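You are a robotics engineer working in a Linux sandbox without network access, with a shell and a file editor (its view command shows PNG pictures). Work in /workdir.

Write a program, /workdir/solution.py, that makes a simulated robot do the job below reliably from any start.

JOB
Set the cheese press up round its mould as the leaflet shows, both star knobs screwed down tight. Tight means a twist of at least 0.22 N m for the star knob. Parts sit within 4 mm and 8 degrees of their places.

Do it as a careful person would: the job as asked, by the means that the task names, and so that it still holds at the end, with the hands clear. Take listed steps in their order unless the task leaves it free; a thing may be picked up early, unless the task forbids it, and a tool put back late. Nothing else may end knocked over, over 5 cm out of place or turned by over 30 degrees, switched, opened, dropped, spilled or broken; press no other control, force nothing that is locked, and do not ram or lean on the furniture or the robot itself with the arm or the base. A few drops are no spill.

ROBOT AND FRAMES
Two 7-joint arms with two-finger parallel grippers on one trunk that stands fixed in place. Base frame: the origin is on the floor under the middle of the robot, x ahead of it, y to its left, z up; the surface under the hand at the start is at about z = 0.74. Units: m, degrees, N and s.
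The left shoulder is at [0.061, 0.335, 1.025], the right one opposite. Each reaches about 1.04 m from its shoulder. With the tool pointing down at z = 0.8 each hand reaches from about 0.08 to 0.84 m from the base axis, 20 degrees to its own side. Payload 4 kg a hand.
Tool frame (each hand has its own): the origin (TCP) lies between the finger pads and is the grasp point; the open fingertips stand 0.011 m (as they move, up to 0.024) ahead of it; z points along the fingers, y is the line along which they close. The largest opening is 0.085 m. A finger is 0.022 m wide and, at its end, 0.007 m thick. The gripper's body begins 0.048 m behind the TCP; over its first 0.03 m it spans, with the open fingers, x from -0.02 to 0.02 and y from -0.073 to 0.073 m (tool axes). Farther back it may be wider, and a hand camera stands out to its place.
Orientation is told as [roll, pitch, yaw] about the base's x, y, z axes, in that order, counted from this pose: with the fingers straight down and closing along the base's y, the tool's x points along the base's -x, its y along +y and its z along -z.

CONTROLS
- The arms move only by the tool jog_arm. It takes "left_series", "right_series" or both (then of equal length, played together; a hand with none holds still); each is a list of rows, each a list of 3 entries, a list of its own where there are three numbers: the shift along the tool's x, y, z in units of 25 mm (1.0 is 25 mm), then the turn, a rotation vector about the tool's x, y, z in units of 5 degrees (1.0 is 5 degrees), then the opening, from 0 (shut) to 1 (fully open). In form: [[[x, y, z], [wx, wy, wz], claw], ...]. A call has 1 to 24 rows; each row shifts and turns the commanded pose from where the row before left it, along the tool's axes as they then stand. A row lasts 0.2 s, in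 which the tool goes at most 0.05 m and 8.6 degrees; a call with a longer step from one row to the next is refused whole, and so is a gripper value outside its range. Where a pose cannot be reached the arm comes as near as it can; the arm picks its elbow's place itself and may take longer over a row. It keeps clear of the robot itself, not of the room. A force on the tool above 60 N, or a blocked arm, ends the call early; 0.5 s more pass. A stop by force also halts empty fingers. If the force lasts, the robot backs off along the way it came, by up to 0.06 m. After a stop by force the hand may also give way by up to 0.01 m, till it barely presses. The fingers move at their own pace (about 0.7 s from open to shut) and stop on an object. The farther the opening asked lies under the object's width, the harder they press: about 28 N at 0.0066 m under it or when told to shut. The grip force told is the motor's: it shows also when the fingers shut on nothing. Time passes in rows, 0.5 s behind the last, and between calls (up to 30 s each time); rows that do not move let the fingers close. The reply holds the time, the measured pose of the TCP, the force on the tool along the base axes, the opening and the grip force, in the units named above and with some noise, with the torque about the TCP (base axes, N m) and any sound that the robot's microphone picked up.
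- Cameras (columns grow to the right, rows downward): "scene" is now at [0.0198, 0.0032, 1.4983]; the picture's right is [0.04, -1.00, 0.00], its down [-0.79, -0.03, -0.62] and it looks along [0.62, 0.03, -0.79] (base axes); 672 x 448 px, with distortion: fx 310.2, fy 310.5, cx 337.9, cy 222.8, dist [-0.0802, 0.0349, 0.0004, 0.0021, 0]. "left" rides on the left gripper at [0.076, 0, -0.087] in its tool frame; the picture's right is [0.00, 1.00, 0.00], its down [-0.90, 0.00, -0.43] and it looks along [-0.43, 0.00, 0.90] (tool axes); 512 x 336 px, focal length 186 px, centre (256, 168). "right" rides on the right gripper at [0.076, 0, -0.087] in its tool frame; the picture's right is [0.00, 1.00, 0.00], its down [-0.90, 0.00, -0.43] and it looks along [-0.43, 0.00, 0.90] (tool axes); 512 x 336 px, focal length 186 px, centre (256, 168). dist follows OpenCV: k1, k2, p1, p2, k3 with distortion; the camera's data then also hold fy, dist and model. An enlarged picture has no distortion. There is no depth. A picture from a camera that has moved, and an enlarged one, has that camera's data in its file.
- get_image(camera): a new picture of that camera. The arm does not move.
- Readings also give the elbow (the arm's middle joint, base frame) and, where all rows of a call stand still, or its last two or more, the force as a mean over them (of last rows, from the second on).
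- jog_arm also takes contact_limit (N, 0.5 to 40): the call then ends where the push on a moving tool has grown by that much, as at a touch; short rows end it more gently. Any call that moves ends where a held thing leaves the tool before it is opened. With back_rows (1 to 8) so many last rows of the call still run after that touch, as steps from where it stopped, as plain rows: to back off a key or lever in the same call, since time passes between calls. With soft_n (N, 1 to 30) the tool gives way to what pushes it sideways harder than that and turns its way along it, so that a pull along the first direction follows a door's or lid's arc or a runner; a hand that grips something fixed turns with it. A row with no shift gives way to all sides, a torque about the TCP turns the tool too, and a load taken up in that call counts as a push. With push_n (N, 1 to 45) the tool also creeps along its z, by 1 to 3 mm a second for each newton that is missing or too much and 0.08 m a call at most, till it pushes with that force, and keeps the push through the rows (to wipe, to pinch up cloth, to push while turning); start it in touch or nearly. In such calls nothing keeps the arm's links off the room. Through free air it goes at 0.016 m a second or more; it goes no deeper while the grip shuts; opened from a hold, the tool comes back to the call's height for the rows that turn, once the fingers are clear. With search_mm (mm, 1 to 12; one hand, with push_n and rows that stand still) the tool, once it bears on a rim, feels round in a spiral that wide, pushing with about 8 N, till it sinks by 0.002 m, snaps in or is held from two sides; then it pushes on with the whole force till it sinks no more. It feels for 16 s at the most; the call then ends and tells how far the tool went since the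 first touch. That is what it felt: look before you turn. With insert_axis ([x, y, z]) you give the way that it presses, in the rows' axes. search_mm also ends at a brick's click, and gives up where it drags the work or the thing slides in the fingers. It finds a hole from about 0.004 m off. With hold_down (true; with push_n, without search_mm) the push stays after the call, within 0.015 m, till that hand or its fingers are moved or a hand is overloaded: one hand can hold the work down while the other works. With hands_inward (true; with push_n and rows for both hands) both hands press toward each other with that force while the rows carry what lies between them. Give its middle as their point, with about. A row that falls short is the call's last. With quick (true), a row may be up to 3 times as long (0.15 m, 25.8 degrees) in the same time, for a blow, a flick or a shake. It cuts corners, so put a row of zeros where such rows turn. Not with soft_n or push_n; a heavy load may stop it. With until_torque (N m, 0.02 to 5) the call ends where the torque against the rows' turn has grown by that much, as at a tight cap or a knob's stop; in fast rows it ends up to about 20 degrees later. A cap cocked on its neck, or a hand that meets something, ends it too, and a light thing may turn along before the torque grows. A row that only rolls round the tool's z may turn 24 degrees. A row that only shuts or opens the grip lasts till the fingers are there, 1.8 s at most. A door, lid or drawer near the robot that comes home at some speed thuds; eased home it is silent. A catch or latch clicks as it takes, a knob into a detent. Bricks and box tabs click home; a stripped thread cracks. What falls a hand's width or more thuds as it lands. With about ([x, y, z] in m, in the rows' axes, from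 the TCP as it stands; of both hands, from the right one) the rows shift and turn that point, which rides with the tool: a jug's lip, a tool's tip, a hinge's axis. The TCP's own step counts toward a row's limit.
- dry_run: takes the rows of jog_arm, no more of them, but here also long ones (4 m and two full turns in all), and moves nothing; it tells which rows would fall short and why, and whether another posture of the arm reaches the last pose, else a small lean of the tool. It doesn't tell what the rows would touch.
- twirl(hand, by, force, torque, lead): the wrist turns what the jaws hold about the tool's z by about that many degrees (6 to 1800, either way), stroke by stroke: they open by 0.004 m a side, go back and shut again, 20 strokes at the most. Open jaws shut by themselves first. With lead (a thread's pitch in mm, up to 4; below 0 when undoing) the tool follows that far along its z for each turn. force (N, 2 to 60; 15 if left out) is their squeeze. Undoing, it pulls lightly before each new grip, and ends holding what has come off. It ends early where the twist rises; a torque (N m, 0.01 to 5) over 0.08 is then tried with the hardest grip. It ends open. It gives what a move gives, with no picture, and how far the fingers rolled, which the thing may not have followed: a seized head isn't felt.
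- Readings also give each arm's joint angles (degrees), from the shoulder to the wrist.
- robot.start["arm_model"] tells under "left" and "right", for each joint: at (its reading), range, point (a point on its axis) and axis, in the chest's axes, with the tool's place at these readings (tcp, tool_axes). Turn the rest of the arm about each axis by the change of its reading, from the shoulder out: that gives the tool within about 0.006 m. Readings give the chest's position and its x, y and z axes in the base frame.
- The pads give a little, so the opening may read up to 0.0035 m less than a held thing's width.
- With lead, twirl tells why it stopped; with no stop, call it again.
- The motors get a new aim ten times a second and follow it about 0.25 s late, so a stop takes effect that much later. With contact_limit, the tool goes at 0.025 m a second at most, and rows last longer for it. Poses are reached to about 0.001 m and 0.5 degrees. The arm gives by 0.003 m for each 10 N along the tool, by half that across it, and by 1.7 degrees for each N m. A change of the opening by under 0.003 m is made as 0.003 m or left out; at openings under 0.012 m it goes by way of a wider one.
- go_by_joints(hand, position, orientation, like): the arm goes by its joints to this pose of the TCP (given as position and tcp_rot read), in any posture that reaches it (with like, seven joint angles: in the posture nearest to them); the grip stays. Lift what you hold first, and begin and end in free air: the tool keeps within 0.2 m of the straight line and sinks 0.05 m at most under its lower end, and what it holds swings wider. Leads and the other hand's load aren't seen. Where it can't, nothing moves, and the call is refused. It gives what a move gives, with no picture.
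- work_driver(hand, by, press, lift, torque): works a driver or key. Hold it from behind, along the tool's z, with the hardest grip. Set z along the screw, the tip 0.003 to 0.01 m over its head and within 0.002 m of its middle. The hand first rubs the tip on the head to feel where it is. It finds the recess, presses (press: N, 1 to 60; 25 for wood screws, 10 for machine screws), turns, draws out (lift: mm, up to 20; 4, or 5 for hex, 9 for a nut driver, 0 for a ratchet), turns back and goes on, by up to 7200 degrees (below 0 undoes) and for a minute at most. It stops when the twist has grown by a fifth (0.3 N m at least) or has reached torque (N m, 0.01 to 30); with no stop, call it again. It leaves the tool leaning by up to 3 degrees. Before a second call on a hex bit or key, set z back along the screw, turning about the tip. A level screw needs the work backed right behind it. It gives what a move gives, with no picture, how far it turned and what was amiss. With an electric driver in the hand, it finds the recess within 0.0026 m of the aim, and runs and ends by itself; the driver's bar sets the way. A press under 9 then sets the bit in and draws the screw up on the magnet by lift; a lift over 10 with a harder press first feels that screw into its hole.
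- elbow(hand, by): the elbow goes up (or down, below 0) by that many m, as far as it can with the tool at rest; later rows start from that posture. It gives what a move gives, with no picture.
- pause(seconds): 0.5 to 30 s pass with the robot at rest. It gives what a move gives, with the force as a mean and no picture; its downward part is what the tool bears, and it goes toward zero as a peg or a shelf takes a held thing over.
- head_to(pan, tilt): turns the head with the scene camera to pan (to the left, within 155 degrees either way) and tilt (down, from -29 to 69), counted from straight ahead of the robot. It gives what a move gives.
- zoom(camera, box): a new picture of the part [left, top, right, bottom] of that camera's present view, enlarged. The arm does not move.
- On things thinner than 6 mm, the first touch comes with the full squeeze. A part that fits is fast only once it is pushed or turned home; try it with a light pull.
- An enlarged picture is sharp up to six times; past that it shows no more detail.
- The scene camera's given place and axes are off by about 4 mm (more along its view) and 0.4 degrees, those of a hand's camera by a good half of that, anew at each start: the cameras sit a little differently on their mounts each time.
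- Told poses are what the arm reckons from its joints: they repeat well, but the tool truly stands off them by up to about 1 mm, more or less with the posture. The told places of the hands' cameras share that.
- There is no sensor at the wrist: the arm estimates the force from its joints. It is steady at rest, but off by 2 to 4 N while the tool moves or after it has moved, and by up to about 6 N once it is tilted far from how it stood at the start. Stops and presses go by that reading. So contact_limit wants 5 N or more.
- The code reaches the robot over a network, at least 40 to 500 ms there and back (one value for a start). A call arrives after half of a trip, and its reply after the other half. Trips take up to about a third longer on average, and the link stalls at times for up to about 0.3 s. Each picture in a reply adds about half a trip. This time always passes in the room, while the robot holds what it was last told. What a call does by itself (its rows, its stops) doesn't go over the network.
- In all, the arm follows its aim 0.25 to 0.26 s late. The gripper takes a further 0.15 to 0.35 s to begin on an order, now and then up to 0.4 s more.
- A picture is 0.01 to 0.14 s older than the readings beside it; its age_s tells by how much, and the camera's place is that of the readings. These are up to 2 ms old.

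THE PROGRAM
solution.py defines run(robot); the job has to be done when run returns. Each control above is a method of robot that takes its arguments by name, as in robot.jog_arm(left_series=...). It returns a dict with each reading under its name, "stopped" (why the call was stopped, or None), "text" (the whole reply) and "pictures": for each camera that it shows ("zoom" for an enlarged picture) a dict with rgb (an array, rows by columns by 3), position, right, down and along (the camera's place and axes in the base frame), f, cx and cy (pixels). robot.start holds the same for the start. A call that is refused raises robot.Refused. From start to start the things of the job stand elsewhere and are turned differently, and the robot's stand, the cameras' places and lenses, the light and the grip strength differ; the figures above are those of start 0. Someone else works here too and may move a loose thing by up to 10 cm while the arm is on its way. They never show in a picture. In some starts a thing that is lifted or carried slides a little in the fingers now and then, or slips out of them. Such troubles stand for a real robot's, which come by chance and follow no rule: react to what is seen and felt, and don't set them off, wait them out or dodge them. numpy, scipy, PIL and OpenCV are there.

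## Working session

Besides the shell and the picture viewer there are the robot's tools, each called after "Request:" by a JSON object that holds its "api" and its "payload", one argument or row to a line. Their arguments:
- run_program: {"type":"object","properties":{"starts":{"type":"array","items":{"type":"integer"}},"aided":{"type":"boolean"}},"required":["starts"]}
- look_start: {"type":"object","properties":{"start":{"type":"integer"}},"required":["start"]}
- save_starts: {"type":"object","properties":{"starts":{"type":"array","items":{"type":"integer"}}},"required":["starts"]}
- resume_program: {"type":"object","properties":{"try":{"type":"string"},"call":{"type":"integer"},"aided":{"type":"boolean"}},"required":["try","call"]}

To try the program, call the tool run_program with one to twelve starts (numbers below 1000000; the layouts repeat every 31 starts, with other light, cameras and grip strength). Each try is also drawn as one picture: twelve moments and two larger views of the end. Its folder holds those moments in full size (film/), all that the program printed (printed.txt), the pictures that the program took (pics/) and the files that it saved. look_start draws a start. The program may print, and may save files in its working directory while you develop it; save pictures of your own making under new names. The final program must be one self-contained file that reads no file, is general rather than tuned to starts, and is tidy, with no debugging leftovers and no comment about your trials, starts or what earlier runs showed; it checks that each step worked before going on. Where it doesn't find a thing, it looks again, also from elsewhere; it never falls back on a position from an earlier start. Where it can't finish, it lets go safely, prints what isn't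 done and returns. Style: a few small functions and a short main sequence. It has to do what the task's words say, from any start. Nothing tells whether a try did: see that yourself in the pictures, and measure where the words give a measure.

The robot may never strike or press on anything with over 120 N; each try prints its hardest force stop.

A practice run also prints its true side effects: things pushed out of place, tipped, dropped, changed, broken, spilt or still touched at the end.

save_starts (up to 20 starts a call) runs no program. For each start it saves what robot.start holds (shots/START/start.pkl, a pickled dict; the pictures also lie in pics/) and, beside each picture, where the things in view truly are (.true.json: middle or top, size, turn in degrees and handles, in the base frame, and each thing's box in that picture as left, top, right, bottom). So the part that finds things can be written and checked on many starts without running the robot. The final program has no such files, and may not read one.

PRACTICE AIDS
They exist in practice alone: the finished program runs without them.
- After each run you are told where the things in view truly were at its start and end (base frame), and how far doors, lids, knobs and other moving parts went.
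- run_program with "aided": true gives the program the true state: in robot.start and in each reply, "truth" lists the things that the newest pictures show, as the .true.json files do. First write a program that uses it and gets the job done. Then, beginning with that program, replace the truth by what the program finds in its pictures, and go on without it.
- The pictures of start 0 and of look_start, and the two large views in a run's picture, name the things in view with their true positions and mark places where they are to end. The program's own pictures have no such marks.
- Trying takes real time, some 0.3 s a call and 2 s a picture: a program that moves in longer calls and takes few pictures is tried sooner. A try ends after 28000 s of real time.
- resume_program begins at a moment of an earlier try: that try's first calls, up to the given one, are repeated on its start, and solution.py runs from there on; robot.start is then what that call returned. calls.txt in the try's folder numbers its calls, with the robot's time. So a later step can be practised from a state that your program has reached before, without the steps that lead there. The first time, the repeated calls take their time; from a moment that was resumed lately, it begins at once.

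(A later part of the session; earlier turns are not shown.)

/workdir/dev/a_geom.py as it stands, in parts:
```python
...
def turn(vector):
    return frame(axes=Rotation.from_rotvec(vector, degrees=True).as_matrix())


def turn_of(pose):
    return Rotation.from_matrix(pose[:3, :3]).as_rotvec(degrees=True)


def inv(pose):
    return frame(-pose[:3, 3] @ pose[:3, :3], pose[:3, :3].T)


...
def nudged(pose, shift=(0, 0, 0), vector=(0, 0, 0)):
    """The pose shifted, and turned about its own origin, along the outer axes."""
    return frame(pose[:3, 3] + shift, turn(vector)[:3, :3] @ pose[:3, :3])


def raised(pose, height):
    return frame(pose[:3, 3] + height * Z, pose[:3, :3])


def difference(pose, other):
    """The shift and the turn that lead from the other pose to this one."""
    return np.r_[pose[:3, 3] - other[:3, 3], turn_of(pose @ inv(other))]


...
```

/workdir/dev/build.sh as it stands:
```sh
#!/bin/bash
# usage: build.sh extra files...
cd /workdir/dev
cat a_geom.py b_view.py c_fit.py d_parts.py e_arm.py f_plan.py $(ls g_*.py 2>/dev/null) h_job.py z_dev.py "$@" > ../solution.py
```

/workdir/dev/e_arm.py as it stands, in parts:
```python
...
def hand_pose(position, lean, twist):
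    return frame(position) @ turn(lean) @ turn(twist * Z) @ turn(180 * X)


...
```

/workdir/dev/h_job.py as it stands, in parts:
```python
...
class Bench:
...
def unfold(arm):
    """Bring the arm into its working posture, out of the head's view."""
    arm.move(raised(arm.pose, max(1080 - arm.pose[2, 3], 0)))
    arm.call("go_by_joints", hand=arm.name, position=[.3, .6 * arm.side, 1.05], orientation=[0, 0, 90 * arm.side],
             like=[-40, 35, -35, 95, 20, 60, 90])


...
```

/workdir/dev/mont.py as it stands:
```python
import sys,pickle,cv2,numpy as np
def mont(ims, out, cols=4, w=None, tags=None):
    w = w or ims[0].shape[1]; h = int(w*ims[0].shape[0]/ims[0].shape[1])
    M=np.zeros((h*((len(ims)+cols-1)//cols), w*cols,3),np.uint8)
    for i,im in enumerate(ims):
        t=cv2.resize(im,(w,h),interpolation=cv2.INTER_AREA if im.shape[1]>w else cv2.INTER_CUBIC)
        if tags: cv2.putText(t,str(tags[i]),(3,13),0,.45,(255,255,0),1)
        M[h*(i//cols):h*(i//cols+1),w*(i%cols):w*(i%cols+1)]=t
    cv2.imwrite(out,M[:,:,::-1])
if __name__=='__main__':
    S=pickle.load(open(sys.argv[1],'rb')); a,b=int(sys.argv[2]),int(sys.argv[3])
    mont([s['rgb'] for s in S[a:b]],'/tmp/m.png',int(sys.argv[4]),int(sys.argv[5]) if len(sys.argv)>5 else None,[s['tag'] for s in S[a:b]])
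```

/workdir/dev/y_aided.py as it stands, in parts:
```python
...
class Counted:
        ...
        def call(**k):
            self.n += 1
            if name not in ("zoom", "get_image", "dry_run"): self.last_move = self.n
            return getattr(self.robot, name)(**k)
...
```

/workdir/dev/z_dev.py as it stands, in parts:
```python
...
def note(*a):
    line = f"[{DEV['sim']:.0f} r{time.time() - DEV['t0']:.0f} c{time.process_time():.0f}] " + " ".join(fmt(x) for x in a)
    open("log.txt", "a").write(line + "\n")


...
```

```bash
cd /workdir; cat dev/z_dev.py dev/y_aided.py dev/x1.py dev/x2.py dev/u.py dev/vm.py
```

```text
import pickle, time  #DEV
DEV = dict(t0=time.time(), n=0, sim=0, shots=[], truth=None, verbose=False)
np.set_printoptions(precision=2, suppress=True, linewidth=170)


def fmt(x):
    if isinstance(x, (float, np.floating)): return f"{x:.2f}"
    if isinstance(x, tuple): return "(" + " ".join(fmt(y) for y in x) + ")"
    return str(x)


def note(*a):
    line = f"[{DEV['sim']:.0f} r{time.time() - DEV['t0']:.0f} c{time.process_time():.0f}] " + " ".join(fmt(x) for x in a)
    open("log.txt", "a").write(line + "\n")


def dev_call(arm, control, arguments, reply):
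    DEV["sim"] = reply["time_s"]
    if reply["stopped"]: note("  STOP", arm.name, control, reply["stopped"][:95], arm.pose[:3, 3], arm.force)
    elif DEV["verbose"]: note("  ", arm.name, control, arm.pose[:3, 3], arm.force, arm.moment, arm.opening)


def dev_shot(tag, views, fits):
    """fits: list of (shape, pose)"""
    for view in views:
        im = cv2.resize(view.rgb, None, fx=2, fy=2, interpolation=cv2.INTER_CUBIC)
        for (shape, pose), col in zip(fits, [(0, 255, 0), (255, 0, 255), (0, 255, 255), (255, 255, 0)] * 9):
            for u in view.outline(shape, pose)[1]:
                cv2.circle(im, tuple(np.round((u + .5) * 2 - .5).astype(int).tolist()), 1, col, -1)
        DEV["n"] += 1
        cv2.imwrite(f"v{DEV['n']:03d}_{tag.replace(' ', '_')}.jpg", im[:, :, ::-1], [cv2.IMWRITE_JPEG_QUALITY, 88])
        with open("views.pkl", "ab") as f:
            pickle.dump(dict(n=DEV["n"], tag=tag, png=cv2.imencode(".png", view.rgb)[1], f=view.f, cx=view.centre[0] + .5, cy=view.centre[1] + .5,
                             pose=view.pose, tool=getattr(view, "tool", None), fits=[p for _, p in fits], opening=getattr(view, "opening", None)), f)


NAMES = {"base": "cheese press base", "tray": "whey tray", "mould": "filled cheese mould", "follower": "blue follower disc", "pusher block": "pusher block",
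         "pale bar": "pale pressure bar", "pin": "red gauge pin", "spring cup": "spring cup", "spring": "steel spring", "dark bar": "dark top bar",
         "knob": "star knob", "board": "grey parts board", "leaflet": "cheese press leaflet"}


def truth_survey(bench, truth):
    truth = sorted(truth, key=lambda t: -t["centre"][1])
    for part in bench.things:
        t = next(t for t in truth if t["name"] == NAMES[part.name]); truth.remove(t)
        yaw = t["yaw"] + 180 if part.spin == 180 or part.name == "leaflet" else t["yaw"]
        c = np.array(t["centre"]) * 1000
        part.pose = frame((c[0], c[1], c[2] - t["size"][2] * 500)) @ turn(yaw * Z)
        if part.name == "leaflet":
            part.pose = part.pose @ frame((0, 96, 0)) @ turn(20 * X)


def state(bench):
    return dict(poses=[t.pose.tolist() for t in bench.things], seated=[bench.things.index(p) for p in bench.seated],
                arms=[dict(mount=a.mount.tolist(), width=a.width, off=a.lens_offset.tolist(), lens={k: float(a.lens[k]) for k in ("f", "cx", "cy")},
                           load=a.load and bench.things.index(a.load), hold=None if a.hold is None else a.hold.tolist()) for a in bench.arms],
                working=bench.working and bench.arms.index(bench.working), sim=DEV["sim"])


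class Counted:
    """Counts calls so that a saved state knows where to resume."""
    def __init__(self, robot, first=0):
        self.robot, self.start, self.Refused, self.n, self.last_move = robot, robot.start, robot.Refused, first, first
    def __getattr__(self, name):
        def call(**k):
            self.n += 1
            if name not in ("zoom", "get_image", "dry_run"): self.last_move = self.n
            return getattr(self.robot, name)(**k)
        return call


def save_state(bench, tag):
    open("states.txt", "a").write(repr(dict(state(bench), tag=tag, call=bench.robot.last_move)) + "\n")


def resumed(robot, st):
    robot = Counted(robot, st.get("call", 0))
    pics = {n: dict(a["lens"], rgb=np.zeros((336, 512, 3), np.uint8), right=X, down=Y, along=Z, position=Z) for n, a in zip(("left", "right"), st["arms"])}
    pics["scene"] = dict(st.get("scene") or {}, rgb=np.zeros((448, 672, 3), np.uint8))
    robot.start = dict(robot.start, pictures=pics)
    bench = Bench(robot)
    for t, p in zip(bench.things, st["poses"]): t.pose = np.array(p)
    bench.seated = [bench.things[i] for i in st["seated"]]
    for arm, a in zip(bench.arms, st["arms"]):
        arm.mount, arm.width, arm.lens_offset = np.array(a["mount"]), a["width"], np.array(a["off"])
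        arm.load = a["load"] and bench.things[a["load"]]; arm.hold = None if a["hold"] is None else np.array(a["hold"])
    bench.working = None if st["working"] is None else bench.arms[st["working"]]
    return bench


def run(robot):
    bench = Bench(robot)
    for arm in bench.arms: arm.calibrate(); unfold(arm)
    T = robot.get_image(camera="scene")["truth"]
    T = list(T) + [t for t in robot.start["truth"] if not any(u["name"] == t["name"] and np.allclose(u["centre"], t["centre"], atol=.005) for u in T)]
    truth_survey(bench, T)
    try:
        for i, step in enumerate(bench.steps[:12]):
            do_step(bench, step)
            open("states.txt", "a").write(repr(state(bench)) + "\n")
    except Trouble as e:
        note("TROUBLE", e); print("TROUBLE", e)
    print("real", time.time() - DEV["t0"], "cpu", time.process_time())


def run(robot):
    bench = resumed(robot, STATE)
    arm = bench.arms[0]
    arm.move(raised(arm.pose, 30)); arm.follow([arm.pose] * 3)
    p0 = arm.pose
    for v in ([.3,0,0],[.3,0,0],[.3,0,0],[-.3,0,0],[-.3,0,0],[-.3,0,0],[0,.5,0],[0,.5,0],[0,-1,0],[0,0,.5],[0,0,-.5],[0,0,-.5],[2,0,0],[-2,0,0]):
        a = arm.pose; arm.follow([nudged(arm.pose, v)]); b = arm.pose; arm.call("pause", seconds=.5)
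        note(v, difference(b, a), difference(arm.pose, a))
    for v in ([.3,0,0],[.3,0,0],[-.6,0,0],[0,.3,0],[0,-.3,0],[0,0,.3],[0,0,-.3]):
        a = arm.pose; arm.follow([nudged(arm.pose, (0,0,0), v)]); b = arm.pose; arm.call("pause", seconds=.5)
        note("turn", v, difference(b, a), difference(arm.pose, a))
    try:
        for i, step in enumerate(bench.steps[4:12]):
            do_step(bench, step)
            save_state(bench, step.part.name)
    except Trouble as e:
        note("TROUBLE", e); print("TROUBLE", e)
    print("real", time.time() - DEV["t0"], "cpu", time.process_time())
"""offline header: exec(open('/workdir/dev/u.py').read())"""
import glob,os,sys,json
sys.path.insert(0,'/workdir/dev')
from mont import mont
for _f in ['a_geom.py','b_view.py','c_fit.py','d_parts.py','e_arm.py','f_plan.py']+sorted(os.path.basename(x) for x in glob.glob('/workdir/dev/g_*.py'))+['h_job.py','z_dev.py','y_aided.py']:
    exec(compile(open('/workdir/dev/'+_f).read(),_f,'exec'))
def note(*a): print(*[fmt(x) for x in a])
def dev_shot(*a): pass
def load(run):
    p=sorted(glob.glob('/workdir/runs/'+run+'*'))[0]; out={}
    with open(p+'/views.pkl','rb') as f:
        while True:
            try: d=pickle.load(f)
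            except EOFError: break
            out[d['n']]=d
    return out
def mk(d,pose=None):
    v=View(dict(d,rgb=cv2.imdecode(d['png'],1)),d['pose'] if pose is None else pose,[] if d['opening'] is None else [fingers(round(d['opening'])).placed(d['tool'])]); v.tool=d['tool']; return v
def draw(v,shape,pose,col=(0,255,0),k=2,im=None):
    if im is None: im=cv2.resize(v.rgb,None,fx=k,fy=k,interpolation=cv2.INTER_CUBIC)
    for u in v.outline(shape,pose)[1]: cv2.circle(im,tuple(np.round((u+.5)*k-.5).astype(int).tolist()),1,col,-1)
    return im
"""vm.py run first last cols width : montage of the run's overlay pictures"""
import sys,glob,cv2,os
sys.path.insert(0,'/workdir/dev')
from mont import mont
run=sorted(glob.glob('/workdir/runs/'+sys.argv[1]+'*'))[0]
F=sorted(glob.glob(run+'/v*.jpg'))
sel=[]
for a in sys.argv[2].split(','):
    if a[0].isdigit():
        lo,_,hi=a.partition('-'); sel+=[f for f in F if int(lo)<=int(os.path.basename(f)[1:4])<=int(hi or lo)]
    else: sel+=[f for f in F if a in os.path.basename(f)]
mont([cv2.imread(f)[:,:,::-1] for f in sel],'/tmp/m.png',int(sys.argv[3]) if len(sys.argv)>3 else 3,int(sys.argv[4]) if len(sys.argv)>4 else 512,[os.path.basename(f)[:-4] for f in sel])
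```

```bash
cd /workdir; ls runs runs/011*; ls runs/011*/film; cat runs/011*/log.txt | grep -v settle | tail -70; python3 dev/vm.py 011 seated,held 4 400
```

```text
runs:
001_start0
003_start0
004_start0
005_start0
006_start0
006_start10
007_start10
008_start10
009_start10
010_start10
011_start10

runs/011_start10:
calls.txt
film
film.png
log.txt
pics
printed.txt
solution.py
states.txt
v001_see_pale_bar.jpg
v002_see_pale_bar.jpg
v003_held_pale_bar.jpg
v004_held_pale_bar.jpg
v005_host_base.jpg
v006_host_base.jpg
v007_seated_pale_bar.jpg
v008_see_spring_cup.jpg
v009_see_spring_cup.jpg
v010_held_spring_cup.jpg
v011_host_base.jpg
v012_host_base.jpg
v013_seated_spring_cup.jpg
v014_see_spring_cup.jpg
v015_see_spring_cup.jpg
v016_held_spring_cup.jpg
v017_host_base.jpg
v018_host_base.jpg
v019_seated_spring_cup.jpg
v020_see_spring.jpg
v021_see_spring.jpg
v022_held_spring.jpg
v023_host_base.jpg
v024_host_base.jpg
v025_seated_spring.jpg
v026_see_spring.jpg
v027_see_spring.jpg
v028_held_spring.jpg
v029_host_base.jpg
v030_host_base.jpg
v031_seated_spring.jpg
v032_see_pin.jpg
v033_see_pin.jpg
v034_held_pin.jpg
v035_host_pale_bar.jpg
v036_seated_pin.jpg
v037_see_dark_bar.jpg
v038_see_dark_bar.jpg
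v039_held_dark_bar.jpg
v040_held_dark_bar.jpg
v041_host_base.jpg
v042_host_base.jpg
views.pkl
00_0s.png
01_35s.png
02_64s.png
03_108s.png
04_137s.png
05_172s.png
06_219s.png
07_278s.png
08_344s.png
09_490s.png
10_619s.png
11_747s.png
[290 r487 c1] [2, 0, 0] [2.1 0.7 0.  0.  0.  0. ] [2.  0.6 0.1 0.  0.  0. ]
[292 r490 c1] [-2, 0, 0] [-2.2 -0.3 -0.4  0.   0.   0. ] [-2.2 -0.2 -0.4  0.   0.   0. ]
[294 r493 c1] turn [0.3, 0, 0] [ 0.   0.  -0.1  0.   0.   0. ] [0. 0. 0. 0. 0. 0.]
[297 r496 c1] turn [0.3, 0, 0] [ 0.2  -0.2   0.1   0.5  -0.1   0.02] [ 0.   -0.1   0.    0.5  -0.1   0.02]
[299 r499 c1] turn [-0.6, 0, 0] [-0.1   0.2  -0.1  -0.5   0.1  -0.02] [ 0.    0.    0.   -0.5   0.1  -0.02]
[302 r503 c1] turn [0, 0.3, 0] [0. 0. 0. 0. 0. 0.] [0. 0. 0. 0. 0. 0.]
[304 r505 c1] turn [0, -0.3, 0] [0. 0. 0. 0. 0. 0.] [0. 0. 0. 0. 0. 0.]
[307 r508 c1] turn [0, 0, 0.3] [0. 0. 0. 0. 0. 0.] [0. 0. 0. 0. 0. 0.]
[309 r511 c1] turn [0, 0, -0.3] [0. 0. 0. 0. 0. 0.] [0.  0.1 0.  0.  0.  0. ]
[309 r513 c3] plan pale bar 3.48 (right 12.00 90.00 90.00)
[332 r542 c4] inspect pale bar 0.66 [ 481.06 -110.91  757.55] [ 0.31  0.9  -0.02]
[332 r543 c6] plan pale bar 3.41 (right 12.00 89.98 90.00)
[351 r572 c6] grip pale bar 28.00 [0.1 0.4 0.8]
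[356 r590 c6] held pale bar 0.74 [ 0.66 -0.03  1.34 -0.05  0.78 -0.04] 28.00
[356 r595 c7] host base 0.44 [-0.37 -0.29  0.    0.    0.    0.12] [-0.29  0.37  0.  ]
[374 r642 c7]   STOP right jog_arm stopped in row 9 (right hand): the force on the tool changed by as much as was asked; the comma [ 584.6 -113.6  875.4] [ 1.1 -0.1  2.4]
[374 r642 c7] lowered [0.73 0.32 0.01 0.18 0.04 0.43] [ 0.6  2.  -1.4] [ 1.1 -0.1  2.4] [-0.15  0.08  0.05]
[379 r651 c7] seated pale bar 0.78 [-0.62 -0.84 -0.62 -0.37 -0.12  0.09] [-0.42 -0.07 95.9 ] 0.21
[379 r655 c11] plan spring cup 3.41 (right 0.00 -112.00 90.12)
[399 r682 c13] inspect spring cup 0.59 [ 539.93 -259.09  751.5 ] [ 0.5  -0.62 -0.  ]
[399 r686 c16] plan spring cup 3.41 (right 0.00 -112.00 90.12)
[416 r709 c16] grip spring cup 26.90 [0.  0.9 0.5]
[428 r751 c18] held spring cup 0.78 [-0.84  0.    0.24  0.05 -0.54  0.  ] 26.90
[428 r757 c19] host base 0.64 [ 0.17 -0.02  0.   -0.   -0.    0.06] [-0.03 -0.17  0.  ]
[446 r819 c19] lowered [ 0.89  0.41 -4.45 -0.14 -0.05 -0.02] [ 0.8  0.1 -1.3] [ 1.4 -0.9  3.4] [-0.04  0.3  -0.18]
[451 r830 c19] seated spring cup 0.81 [-1.31 -0.07 -0.58 -4.47  0.29 -0.  ] [ 82.58   0.39 105.47] 4.61
[451 r835 c24] plan spring cup 3.83 (right 12.00 15.00 45.18)
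[467 r856 c25] inspect spring cup 0.67 [ 405.84 -259.98  751.21] [ 0.92 -0.15 -0.  ]
[467 r860 c30] plan spring cup 3.83 (right 12.00 15.00 45.18)
[485 r880 c30] grip spring cup 28.00 [0.2 1.2 0.4]
[490 r893 c31] held spring cup 0.75 [-0.15  0.01  0.52 -0.22 -0.95  0.05] 28.00
[490 r898 c31] host base 0.65 [-0.69  0.62  0.   -0.   -0.   -0.23] [0.63 0.69 0.  ]
[508 r938 c31] lowered [ 1.05  0.52 -4.1  -0.06  0.01 -0.32] [0.6 0.7 0.5] [-0.1  0.   5. ] [-0.04  0.06 -0.18]
[512 r970 c31] seated spring cup 0.77 [-0.97 -0.16  4.37 -0.32  0.23 -0.  ] [-81.96  -0.07 110.76] 0.45
[512 r972 c33] plan spring 0.72 (left 0.00 -70.00 -90.05)
[532 r996 c35] inspect spring 0.48 [487.6  119.88 751.47] [ 0.62  0.99 29.62]
[532 r998 c36] plan spring 0.72 (left 0.00 -40.38 -90.05)
[549 r1022 c36] grip spring 22.00 [-0.5 -1.2  0.5]
[554 r1039 c37] held spring 0.45 [-0.02  0.02  0.05  0.07 -4.43 -0.  ] 22.00
[554 r1043 c37] host base 0.58 [ 0.8   0.17 -0.   -0.    0.   -0.06] [ 0.17 -0.8  -0.  ]
[572 r1092 c37]   STOP left jog_arm stopped in row 6 (left hand): the force on the tool changed by as much as was asked; the comman [584.9 -26.1 899.2] [2.7 0.1 2.3]
[572 r1092 c37] lowered [ 0.61  0.48  1.44 -0.57 -0.18  0.56] [2.3 0.7 0.3] [2.7 0.1 2.3] [0.32 0.43 0.11]
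[576 r1103 c37] seated spring 0.41 [-0.46  2.48  0.99  0.22 -0.62  0.02] [ 84.93  -0.26 116.94] 0.86
[576 r1107 c41] plan spring 1.27 (right 0.00 -64.00 74.89)
[599 r1136 c43] inspect spring 0.53 [ 638.51 -477.89  750.21] [  0.61   0.21 -29.85]
[599 r1141 c47] plan spring 1.27 (right 0.00 -93.85 74.89)
[619 r1172 c47] grip spring 22.00 [0.9 0.6 0.1]
[621 r1177 c47]   STOP right jog_arm stopped in row 5 (right hand): the held thing left the tool; the commanded pose is now the meas [ 639.6 -477.2  823.9] [ 1.4 -0.2 -0.8]
[628 r1187 c48] held spring 0.04 [ 3.43 -0.    3.5  -0.03 -0.07 -0.  ] 14.00
[628 r1190 c48] host base 0.66 [-0.6  -0.25 -0.   -0.    0.    0.18] [-0.25  0.6  -0.  ]
[646 r1226 c49] lowered [ 0.7   0.39 -5.06  0.29  0.2   0.01] [0.9 0.3 0.3] [1.4 0.7 0.7] [-0.09  0.18 -0.07]
[650 r1239 c49] seated spring 0.24 [ 2.38  4.72 -1.99 -0.71 -0.06 -0.  ] [-77.02  -2.95 107.46] 0.44
[650 r1239 c49] plan pin 0.00 (right 0.00 -90.00 90.07)
[659 r1251 c50] inspect pin 0.64 [ 538.55 -300.08  750.86] [-0.06  0.03  0.  ]
[659 r1251 c50] plan pin 0.00 (right 0.00 -90.00 90.07)
[675 r1275 c50] grip pin 8.00 [2.1 1.5 0.3]
[687 r1306 c51] held pin 0.65 [-0.83  0.01 -0.73  0.    0.26 -0.  ] 8.00
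[687 r1309 c51] host pale bar 0.70 [ 0.55 -0.58  0.   -0.   -0.   -0.  ] [-0.99 -0.62 95.9 ]
[699 r1345 c51]   STOP right jog_arm stopped in row 13 (right hand): the force on the tool changed by as much as was asked; the comm [ 584.  -110.1  916.3] [ 0.7 -0.8  0.7]
[699 r1345 c51] lowered [-0.11  0.43  4.07  0.06  0.3  -0.07] [ 0.1  1.3 -0.3] [ 0.7 -0.8  0.7] [ 0.03  0.24 -0.07]
[704 r1365 c52] seated pin 0.32 [ 0.05  5.11 -0.52 -0.16  1.37  0.  ] [  4.62  -0.22 100.04] 1.68
[704 r1365 c52] plan dark bar 0.10 (right 0.00 90.00 90.07)
[712 r1377 c52] inspect dark bar 0.69 [ 428.28 -110.78  757.85] [ 0.21 -0.36 -0.02]
[712 r1377 c53] plan dark bar 0.10 (right 0.00 89.98 90.07)
[727 r1403 c53] grip dark bar 28.00 [ 1.2  0.8 -0.1]
[732 r1429 c53] held dark bar 0.57 [ 0.25 -0.03  0.69  0.05  0.42 -0.07] 28.00
[732 r1434 c54] host base 0.53 [ 0.17 -0.49  0.    0.   -0.   -0.01] [-0.49 -0.17  0.  ]
[746 r1469 c54]   STOP right jog_arm stopped in row 12 (right hand): the force on the tool changed by as much as was asked; the comm [ 584.4 -110.9  940.5] [0.9 1.3 0.7]
[746 r1469 c54] lowered [ 0.72  0.15 19.41 -0.08  0.15  0.21] [0.6 1.  0.2] [0.9 1.3 0.7] [-0.27  0.33 -0.03]
[746 r1469 c54] TROUBLE the dark bar does not go in
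```

View /tmp/m.png

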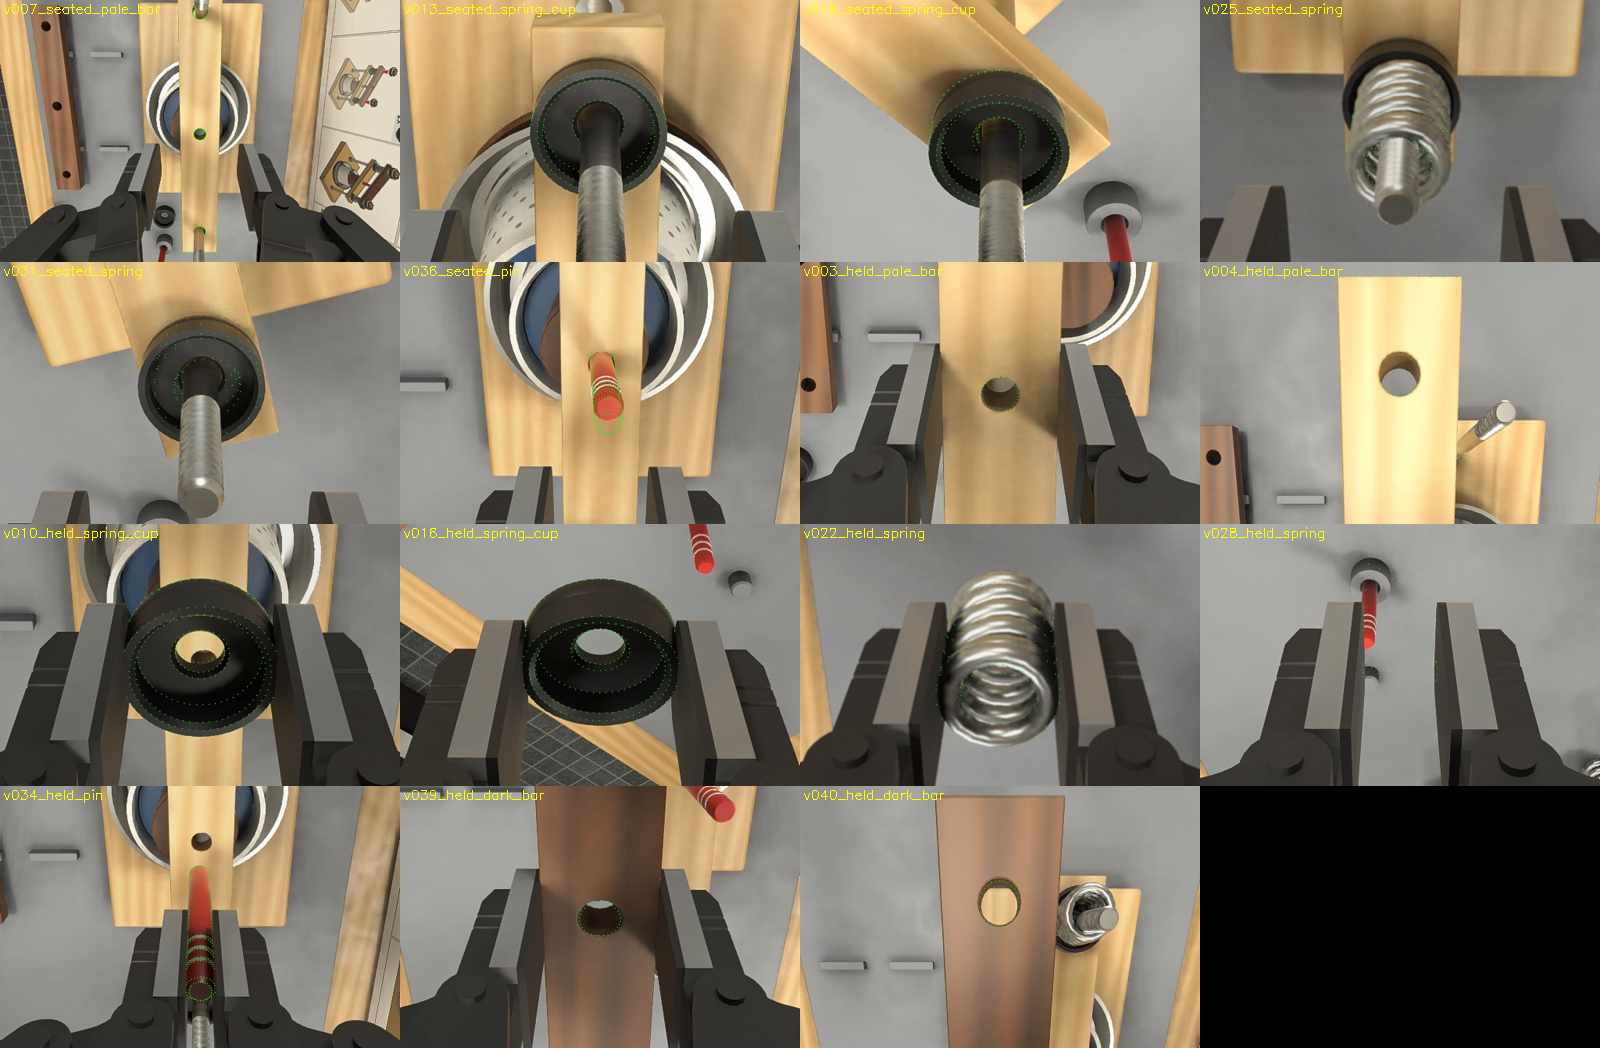

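View /workdir/start0/pics/000_scene.png

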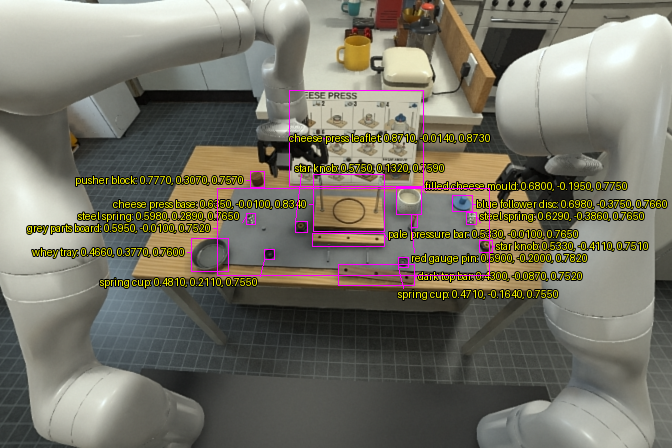

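```bash
cd /workdir; head -60 runs/011*/log.txt; cat runs/011*/printed.txt | tail -30; head -30 runs/011*/calls.txt | cut -c1-200
```

```text
[260 r452 c1] [0.3, 0, 0] [0.  0.  0.1 0.  0.  0. ] [0.  0.  0.1 0.  0.  0. ]
[262 r455 c1] [0.3, 0, 0] [0. 0. 0. 0. 0. 0.] [0. 0. 0. 0. 0. 0.]
[265 r458 c1] [0.3, 0, 0] [0. 0. 0. 0. 0. 0.] [0. 0. 0. 0. 0. 0.]
[267 r460 c1] [-0.3, 0, 0] [0. 0. 0. 0. 0. 0.] [0. 0. 0. 0. 0. 0.]
[270 r463 c1] [-0.3, 0, 0] [0. 0. 0. 0. 0. 0.] [0. 0. 0. 0. 0. 0.]
[272 r466 c1] [-0.3, 0, 0] [0. 0. 0. 0. 0. 0.] [0. 0. 0. 0. 0. 0.]
[275 r469 c1] [0, 0.5, 0] [0.3 1.  0.  0.  0.  0. ] [0.2 0.8 0.2 0.  0.  0. ]
[277 r472 c1] [0, 0.5, 0] [0. 0. 0. 0. 0. 0.] [0.  0.1 0.  0.  0.  0. ]
[280 r475 c1] [0, -1, 0] [-0.3 -1.   0.1  0.   0.   0. ] [-0.2 -0.9 -0.1  0.   0.   0. ]
[282 r478 c1] [0, 0, 0.5] [0. 0. 0. 0. 0. 0.] [0. 0. 0. 0. 0. 0.]
[285 r481 c1] [0, 0, -0.5] [0. 0. 0. 0. 0. 0.] [0. 0. 0. 0. 0. 0.]
[287 r484 c1] [0, 0, -0.5] [0. 0. 0. 0. 0. 0.] [0. 0. 0. 0. 0. 0.]
[290 r487 c1] [2, 0, 0] [2.1 0.7 0.  0.  0.  0. ] [2.  0.6 0.1 0.  0.  0. ]
[292 r490 c1] [-2, 0, 0] [-2.2 -0.3 -0.4  0.   0.   0. ] [-2.2 -0.2 -0.4  0.   0.   0. ]
[294 r493 c1] turn [0.3, 0, 0] [ 0.   0.  -0.1  0.   0.   0. ] [0. 0. 0. 0. 0. 0.]
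[297 r496 c1] turn [0.3, 0, 0] [ 0.2  -0.2   0.1   0.5  -0.1   0.02] [ 0.   -0.1   0.    0.5  -0.1   0.02]
[299 r499 c1] turn [-0.6, 0, 0] [-0.1   0.2  -0.1  -0.5   0.1  -0.02] [ 0.    0.    0.   -0.5   0.1  -0.02]
[302 r503 c1] turn [0, 0.3, 0] [0. 0. 0. 0. 0. 0.] [0. 0. 0. 0. 0. 0.]
[304 r505 c1] turn [0, -0.3, 0] [0. 0. 0. 0. 0. 0.] [0. 0. 0. 0. 0. 0.]
[307 r508 c1] turn [0, 0, 0.3] [0. 0. 0. 0. 0. 0.] [0. 0. 0. 0. 0. 0.]
[309 r511 c1] turn [0, 0, -0.3] [0. 0. 0. 0. 0. 0.] [0.  0.1 0.  0.  0.  0. ]
[309 r513 c3] plan pale bar 3.48 (right 12.00 90.00 90.00)
[332 r542 c4] inspect pale bar 0.66 [ 481.06 -110.91  757.55] [ 0.31  0.9  -0.02]
[332 r543 c6] plan pale bar 3.41 (right 12.00 89.98 90.00)
[343 r555 c6]     settle [-0.46  0.48 -0.86  0.1   0.29 -0.01]
[344 r557 c6]     settle [ 0.54  0.28  0.44  0.1  -0.2   0.08]
[345 r559 c6]     settle [-0.76 -0.62 -0.76  0.1  -0.2  -0.02]
[347 r560 c6]     settle [ 0.84  0.48  0.34 -0.3   0.39  0.  ]
[351 r572 c6] grip pale bar 28.00 [0.1 0.4 0.8]
[356 r590 c6] held pale bar 0.74 [ 0.66 -0.03  1.34 -0.05  0.78 -0.04] 28.00
[356 r595 c7] host base 0.44 [-0.37 -0.29  0.    0.    0.    0.12] [-0.29  0.37  0.  ]
[361 r602 c7]     settle [ 0.03  0.02 -0.49 -0.12  0.04 -0.17]
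[362 r604 c7]     settle [ 0.13  0.32  0.61 -0.12  0.04 -0.17]
[364 r607 c7]     settle [-0.17 -0.88 -0.69 -0.12  0.04  0.33]
[365 r611 c7]     settle [ 0.03 -0.08  1.01  0.18  0.04 -0.17]
[374 r642 c7]   STOP right jog_arm stopped in row 9 (right hand): the force on the tool changed by as much as was asked; the comma [ 584.6 -113.6  875.4] [ 1.1 -0.1  2.4]
[374 r642 c7] lowered [0.73 0.32 0.01 0.18 0.04 0.43] [ 0.6  2.  -1.4] [ 1.1 -0.1  2.4] [-0.15  0.08  0.05]
[379 r651 c7] seated pale bar 0.78 [-0.62 -0.84 -0.62 -0.37 -0.12  0.09] [-0.42 -0.07 95.9 ] 0.21
[379 r655 c11] plan spring cup 3.41 (right 0.00 -112.00 90.12)
[399 r682 c13] inspect spring cup 0.59 [ 539.93 -259.09  751.5 ] [ 0.5  -0.62 -0.  ]
[399 r686 c16] plan spring cup 3.41 (right 0.00 -112.00 90.12)
[408 r697 c16]     settle [ 0.57 -0.81 -1.   -0.21 -0.24 -0.5 ]
[409 r698 c16]     settle [-0.23  0.39  0.4  -0.15  0.17  0.  ]
[411 r700 c16]     settle [-0.23  0.39  0.3  -0.15  0.17  0.  ]
[412 r701 c16]     settle [-0.13 -0.41 -0.5   0.3  -0.34  0.  ]
[416 r709 c16] grip spring cup 26.90 [0.  0.9 0.5]
[428 r751 c18] held spring cup 0.78 [-0.84  0.    0.24  0.05 -0.54  0.  ] 26.90
[428 r757 c19] host base 0.64 [ 0.17 -0.02  0.   -0.   -0.    0.06] [-0.03 -0.17  0.  ]
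[433 r764 c19]     settle [-0.31  0.31 -0.75 -0.04 -0.05 -0.02]
[434 r768 c19]     settle [-0.51  0.21  0.75 -0.04 -0.05 -0.02]
[436 r771 c19]     settle [ 0.29 -0.79 -0.15 -0.04 -0.05 -0.02]
[437 r775 c19]     settle [-0.11  0.61 -0.15 -0.04 -0.05 -0.02]
[446 r819 c19] lowered [ 0.89  0.41 -4.45 -0.14 -0.05 -0.02] [ 0.8  0.1 -1.3] [ 1.4 -0.9  3.4] [-0.04  0.3  -0.18]
[451 r830 c19] seated spring cup 0.81 [-1.31 -0.07 -0.58 -4.47  0.29 -0.  ] [ 82.58   0.39 105.47] 4.61
[451 r835 c24] plan spring cup 3.83 (right 12.00 15.00 45.18)
[467 r856 c25] inspect spring cup 0.67 [ 405.84 -259.98  751.21] [ 0.92 -0.15 -0.  ]
[467 r860 c30] plan spring cup 3.83 (right 12.00 15.00 45.18)
[477 r871 c30]     settle [-0.34 -0.41  0.24  0.28  0.08 -0.06]
[478 r872 c30]     settle [ 0.46 -0.01 -0.26 -0.3  -0.39 -0.01]
[480 r874 c30]     settle [-0.34  0.09 -0.26  0.28  0.08  0.04]
TROUBLE the dark bar does not go in
real 1469.0943064689636 cpu 53.821980296
1 0.2 s zoom
2 0.9 s zoom
3 2.4 s jog_arm
4 8.0 s go_by_joints
5 8.4 s zoom
6 9.0 s zoom
7 10.5 s jog_arm
8 20.4 s go_by_joints
9 20.7 s get_image
10 28.4 s jog_arm
11 30.2 s jog_arm
12 30.6 s zoom
13 35.3 s jog_arm
14 35.7 s zoom
15 39.8 s jog_arm
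16 42.7 s jog_arm
17 44.0 s jog_arm
18 45.3 s jog_arm
19 46.5 s jog_arm
20 47.8 s jog_arm
21 49.9 s jog_arm
22 51.7 s jog_arm
23 58.2 s jog_arm
24 60.3 s jog_arm
25 60.7 s zoom
26 61.9 s zoom
27 64.0 s jog_arm
28 65.3 s jog_arm
29 66.7 s jog_arm
30 68.0 s jog_arm
```

```bash
cd /workdir; cat > dev/x3.py <<'EOF'


def run(robot):
    bench = Bench(robot)
    arm = bench.arms[1]
    unfold(bench.arms[0]); unfold(arm)
    start = hand_pose((585, -150, 1000), (0, 0, 0), 80)
    e = Rotation.from_matrix((start @ turn(180 * Y))[:3, :3]).as_euler("xyz", degrees=True)
    arm.call("go_by_joints", hand=arm.name, position=(start[:3, 3] / 1000).tolist(), orientation=e.tolist(), like=[-40, 35, -35, 95, 20, 60, 90])
    C = [start]
    note("after joints", difference(arm.pose, start))
    def go(poses, tag, **k):
        steps = [inv(a) @ b for a, b in zip([C[0], *poses], poses)]
        rows = [[(s[:3, 3] / 25).tolist(), (turn_of(s) / 5).tolist(), 1] for s in steps]
        r = arm.call("jog_arm", right_series=rows, **k)
        C[0] = poses[-1]
        note(tag, difference(arm.pose, C[0]), arm.force, r["right_joint angles"])
    for s in (1.5, 3, 6, 12, 25):
        for d in (X, -X, Y, -Y, -Z, Z):
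            p = nudged(C[0], s * d)
            go([p, p], f"{s} {d}")
    for s, n in ((1, 20), (2, 10), (4, 5), (10, 2), (20, 1)):
        for k in ({}, dict(contact_limit=8)):
            go([raised(C[0], -s * (i + 1)) for i in range(n)], f"down {s} {k}", **k)
            go([C[0]] * 2, "   still")
            p = raised(C[0], 20)
            go([p, p], "   up")
    for k in (dict(soft_n=20), dict(until_torque=3), dict(quick=True)):
        for d in (X, X, X, -X, -X, -X):
            p = nudged(C[0], .3 * d)
            go([p, p], f"{k} {d}", **k)
    for a in (1, 2, 4, 8):
        for d in (X, -X, Y, -Y, Z, -Z):
            p = nudged(C[0], (0, 0, 0), a * d)
            go([p, p], f"turn {a} {d}")
EOF
dev/build.sh y_aided.py x3.py
```

```text
(no output)
```

Request:
{"api": "run_program", "payload": {
  "starts": [10],
  "aided": true
}}

```text
start 10: the program ran to its end; ended at 166 s after 107 calls; force stops 0; side effects: none; picture: runs/012_start10/film.png
truly, at the start (base frame, m): cheese press base middle [0.585, -0.11, 0.834], turned -90.0 degrees; whey tray middle [0.62, 0.075, 0.76], turned -90.0 degrees; filled cheese mould middle [0.63, -0.295, 0.775], turned -90.0 degrees; blue follower disc middle [0.601, -0.399, 0.766], turned -26.0 degrees; pusher block middle [0.644, 0.269, 0.767], turned -75.0 degrees; pale pressure bar middle [0.483, -0.11, 0.765], turned -90.0 degrees; red gauge pin middle [0.54, -0.3, 0.782], turned -90.0 degrees; spring cup middle [0.541, -0.259, 0.755], turned 173.0 degrees; steel spring middle [0.489, 0.12, 0.765], turned 50.0 degrees; spring cup middle [0.407, -0.26, 0.755], turned 15.0 degrees; steel spring middle [0.64, -0.478, 0.765], turned 56.0 degrees; dark top bar middle [0.43, -0.11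, 0.764], turned -90.0 degrees; star knob middle [0.423, 0.129, 0.759], turned -174.0 degrees; star knob middle [0.549, -0.48, 0.759], turned 46.0 degrees; grey parts board middle [0.545, -0.11, 0.752], turned -90.0 degrees; cheese press leaflet middle [0.823, -0.132, 0.873], turned -88.0 degrees
truly, at the end (base frame, m): cheese press base middle [0.585, -0.11, 0.834], turned -90.0 degrees; whey tray middle [0.62, 0.075, 0.76], turned -90.0 degrees; filled cheese mould middle [0.63, -0.295, 0.775], turned -90.0 degrees; blue follower disc middle [0.601, -0.399, 0.766], turned -26.0 degrees; pusher block middle [0.644, 0.269, 0.767], turned -75.0 degrees; pale pressure bar middle [0.483, -0.11, 0.765], turned -90.0 degrees; red gauge pin middle [0.54, -0.3, 0.782], turned -90.0 degrees; spring cup middle [0.541, -0.259, 0.755], turned 173.0 degrees; steel spring middle [0.489, 0.12, 0.765], turned 50.0 degrees; spring cup middle [0.407, -0.26, 0.755], turned 15.0 degrees; steel spring middle [0.64, -0.478, 0.765], turned 56.0 degrees; dark top bar middle [0.43, -0.11, 0.764], turned -90.0 degrees; star knob middle [0.423, 0.129, 0.759], turned -174.0 degrees; star knob middle [0.549, -0.48, 0.759], turned 46.0 degrees; grey parts board middle [0.545, -0.11, 0.752], turned -90.0 degrees; cheese press leaflet middle [0.823, -0.132, 0.873], turned -88.0 degrees
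```

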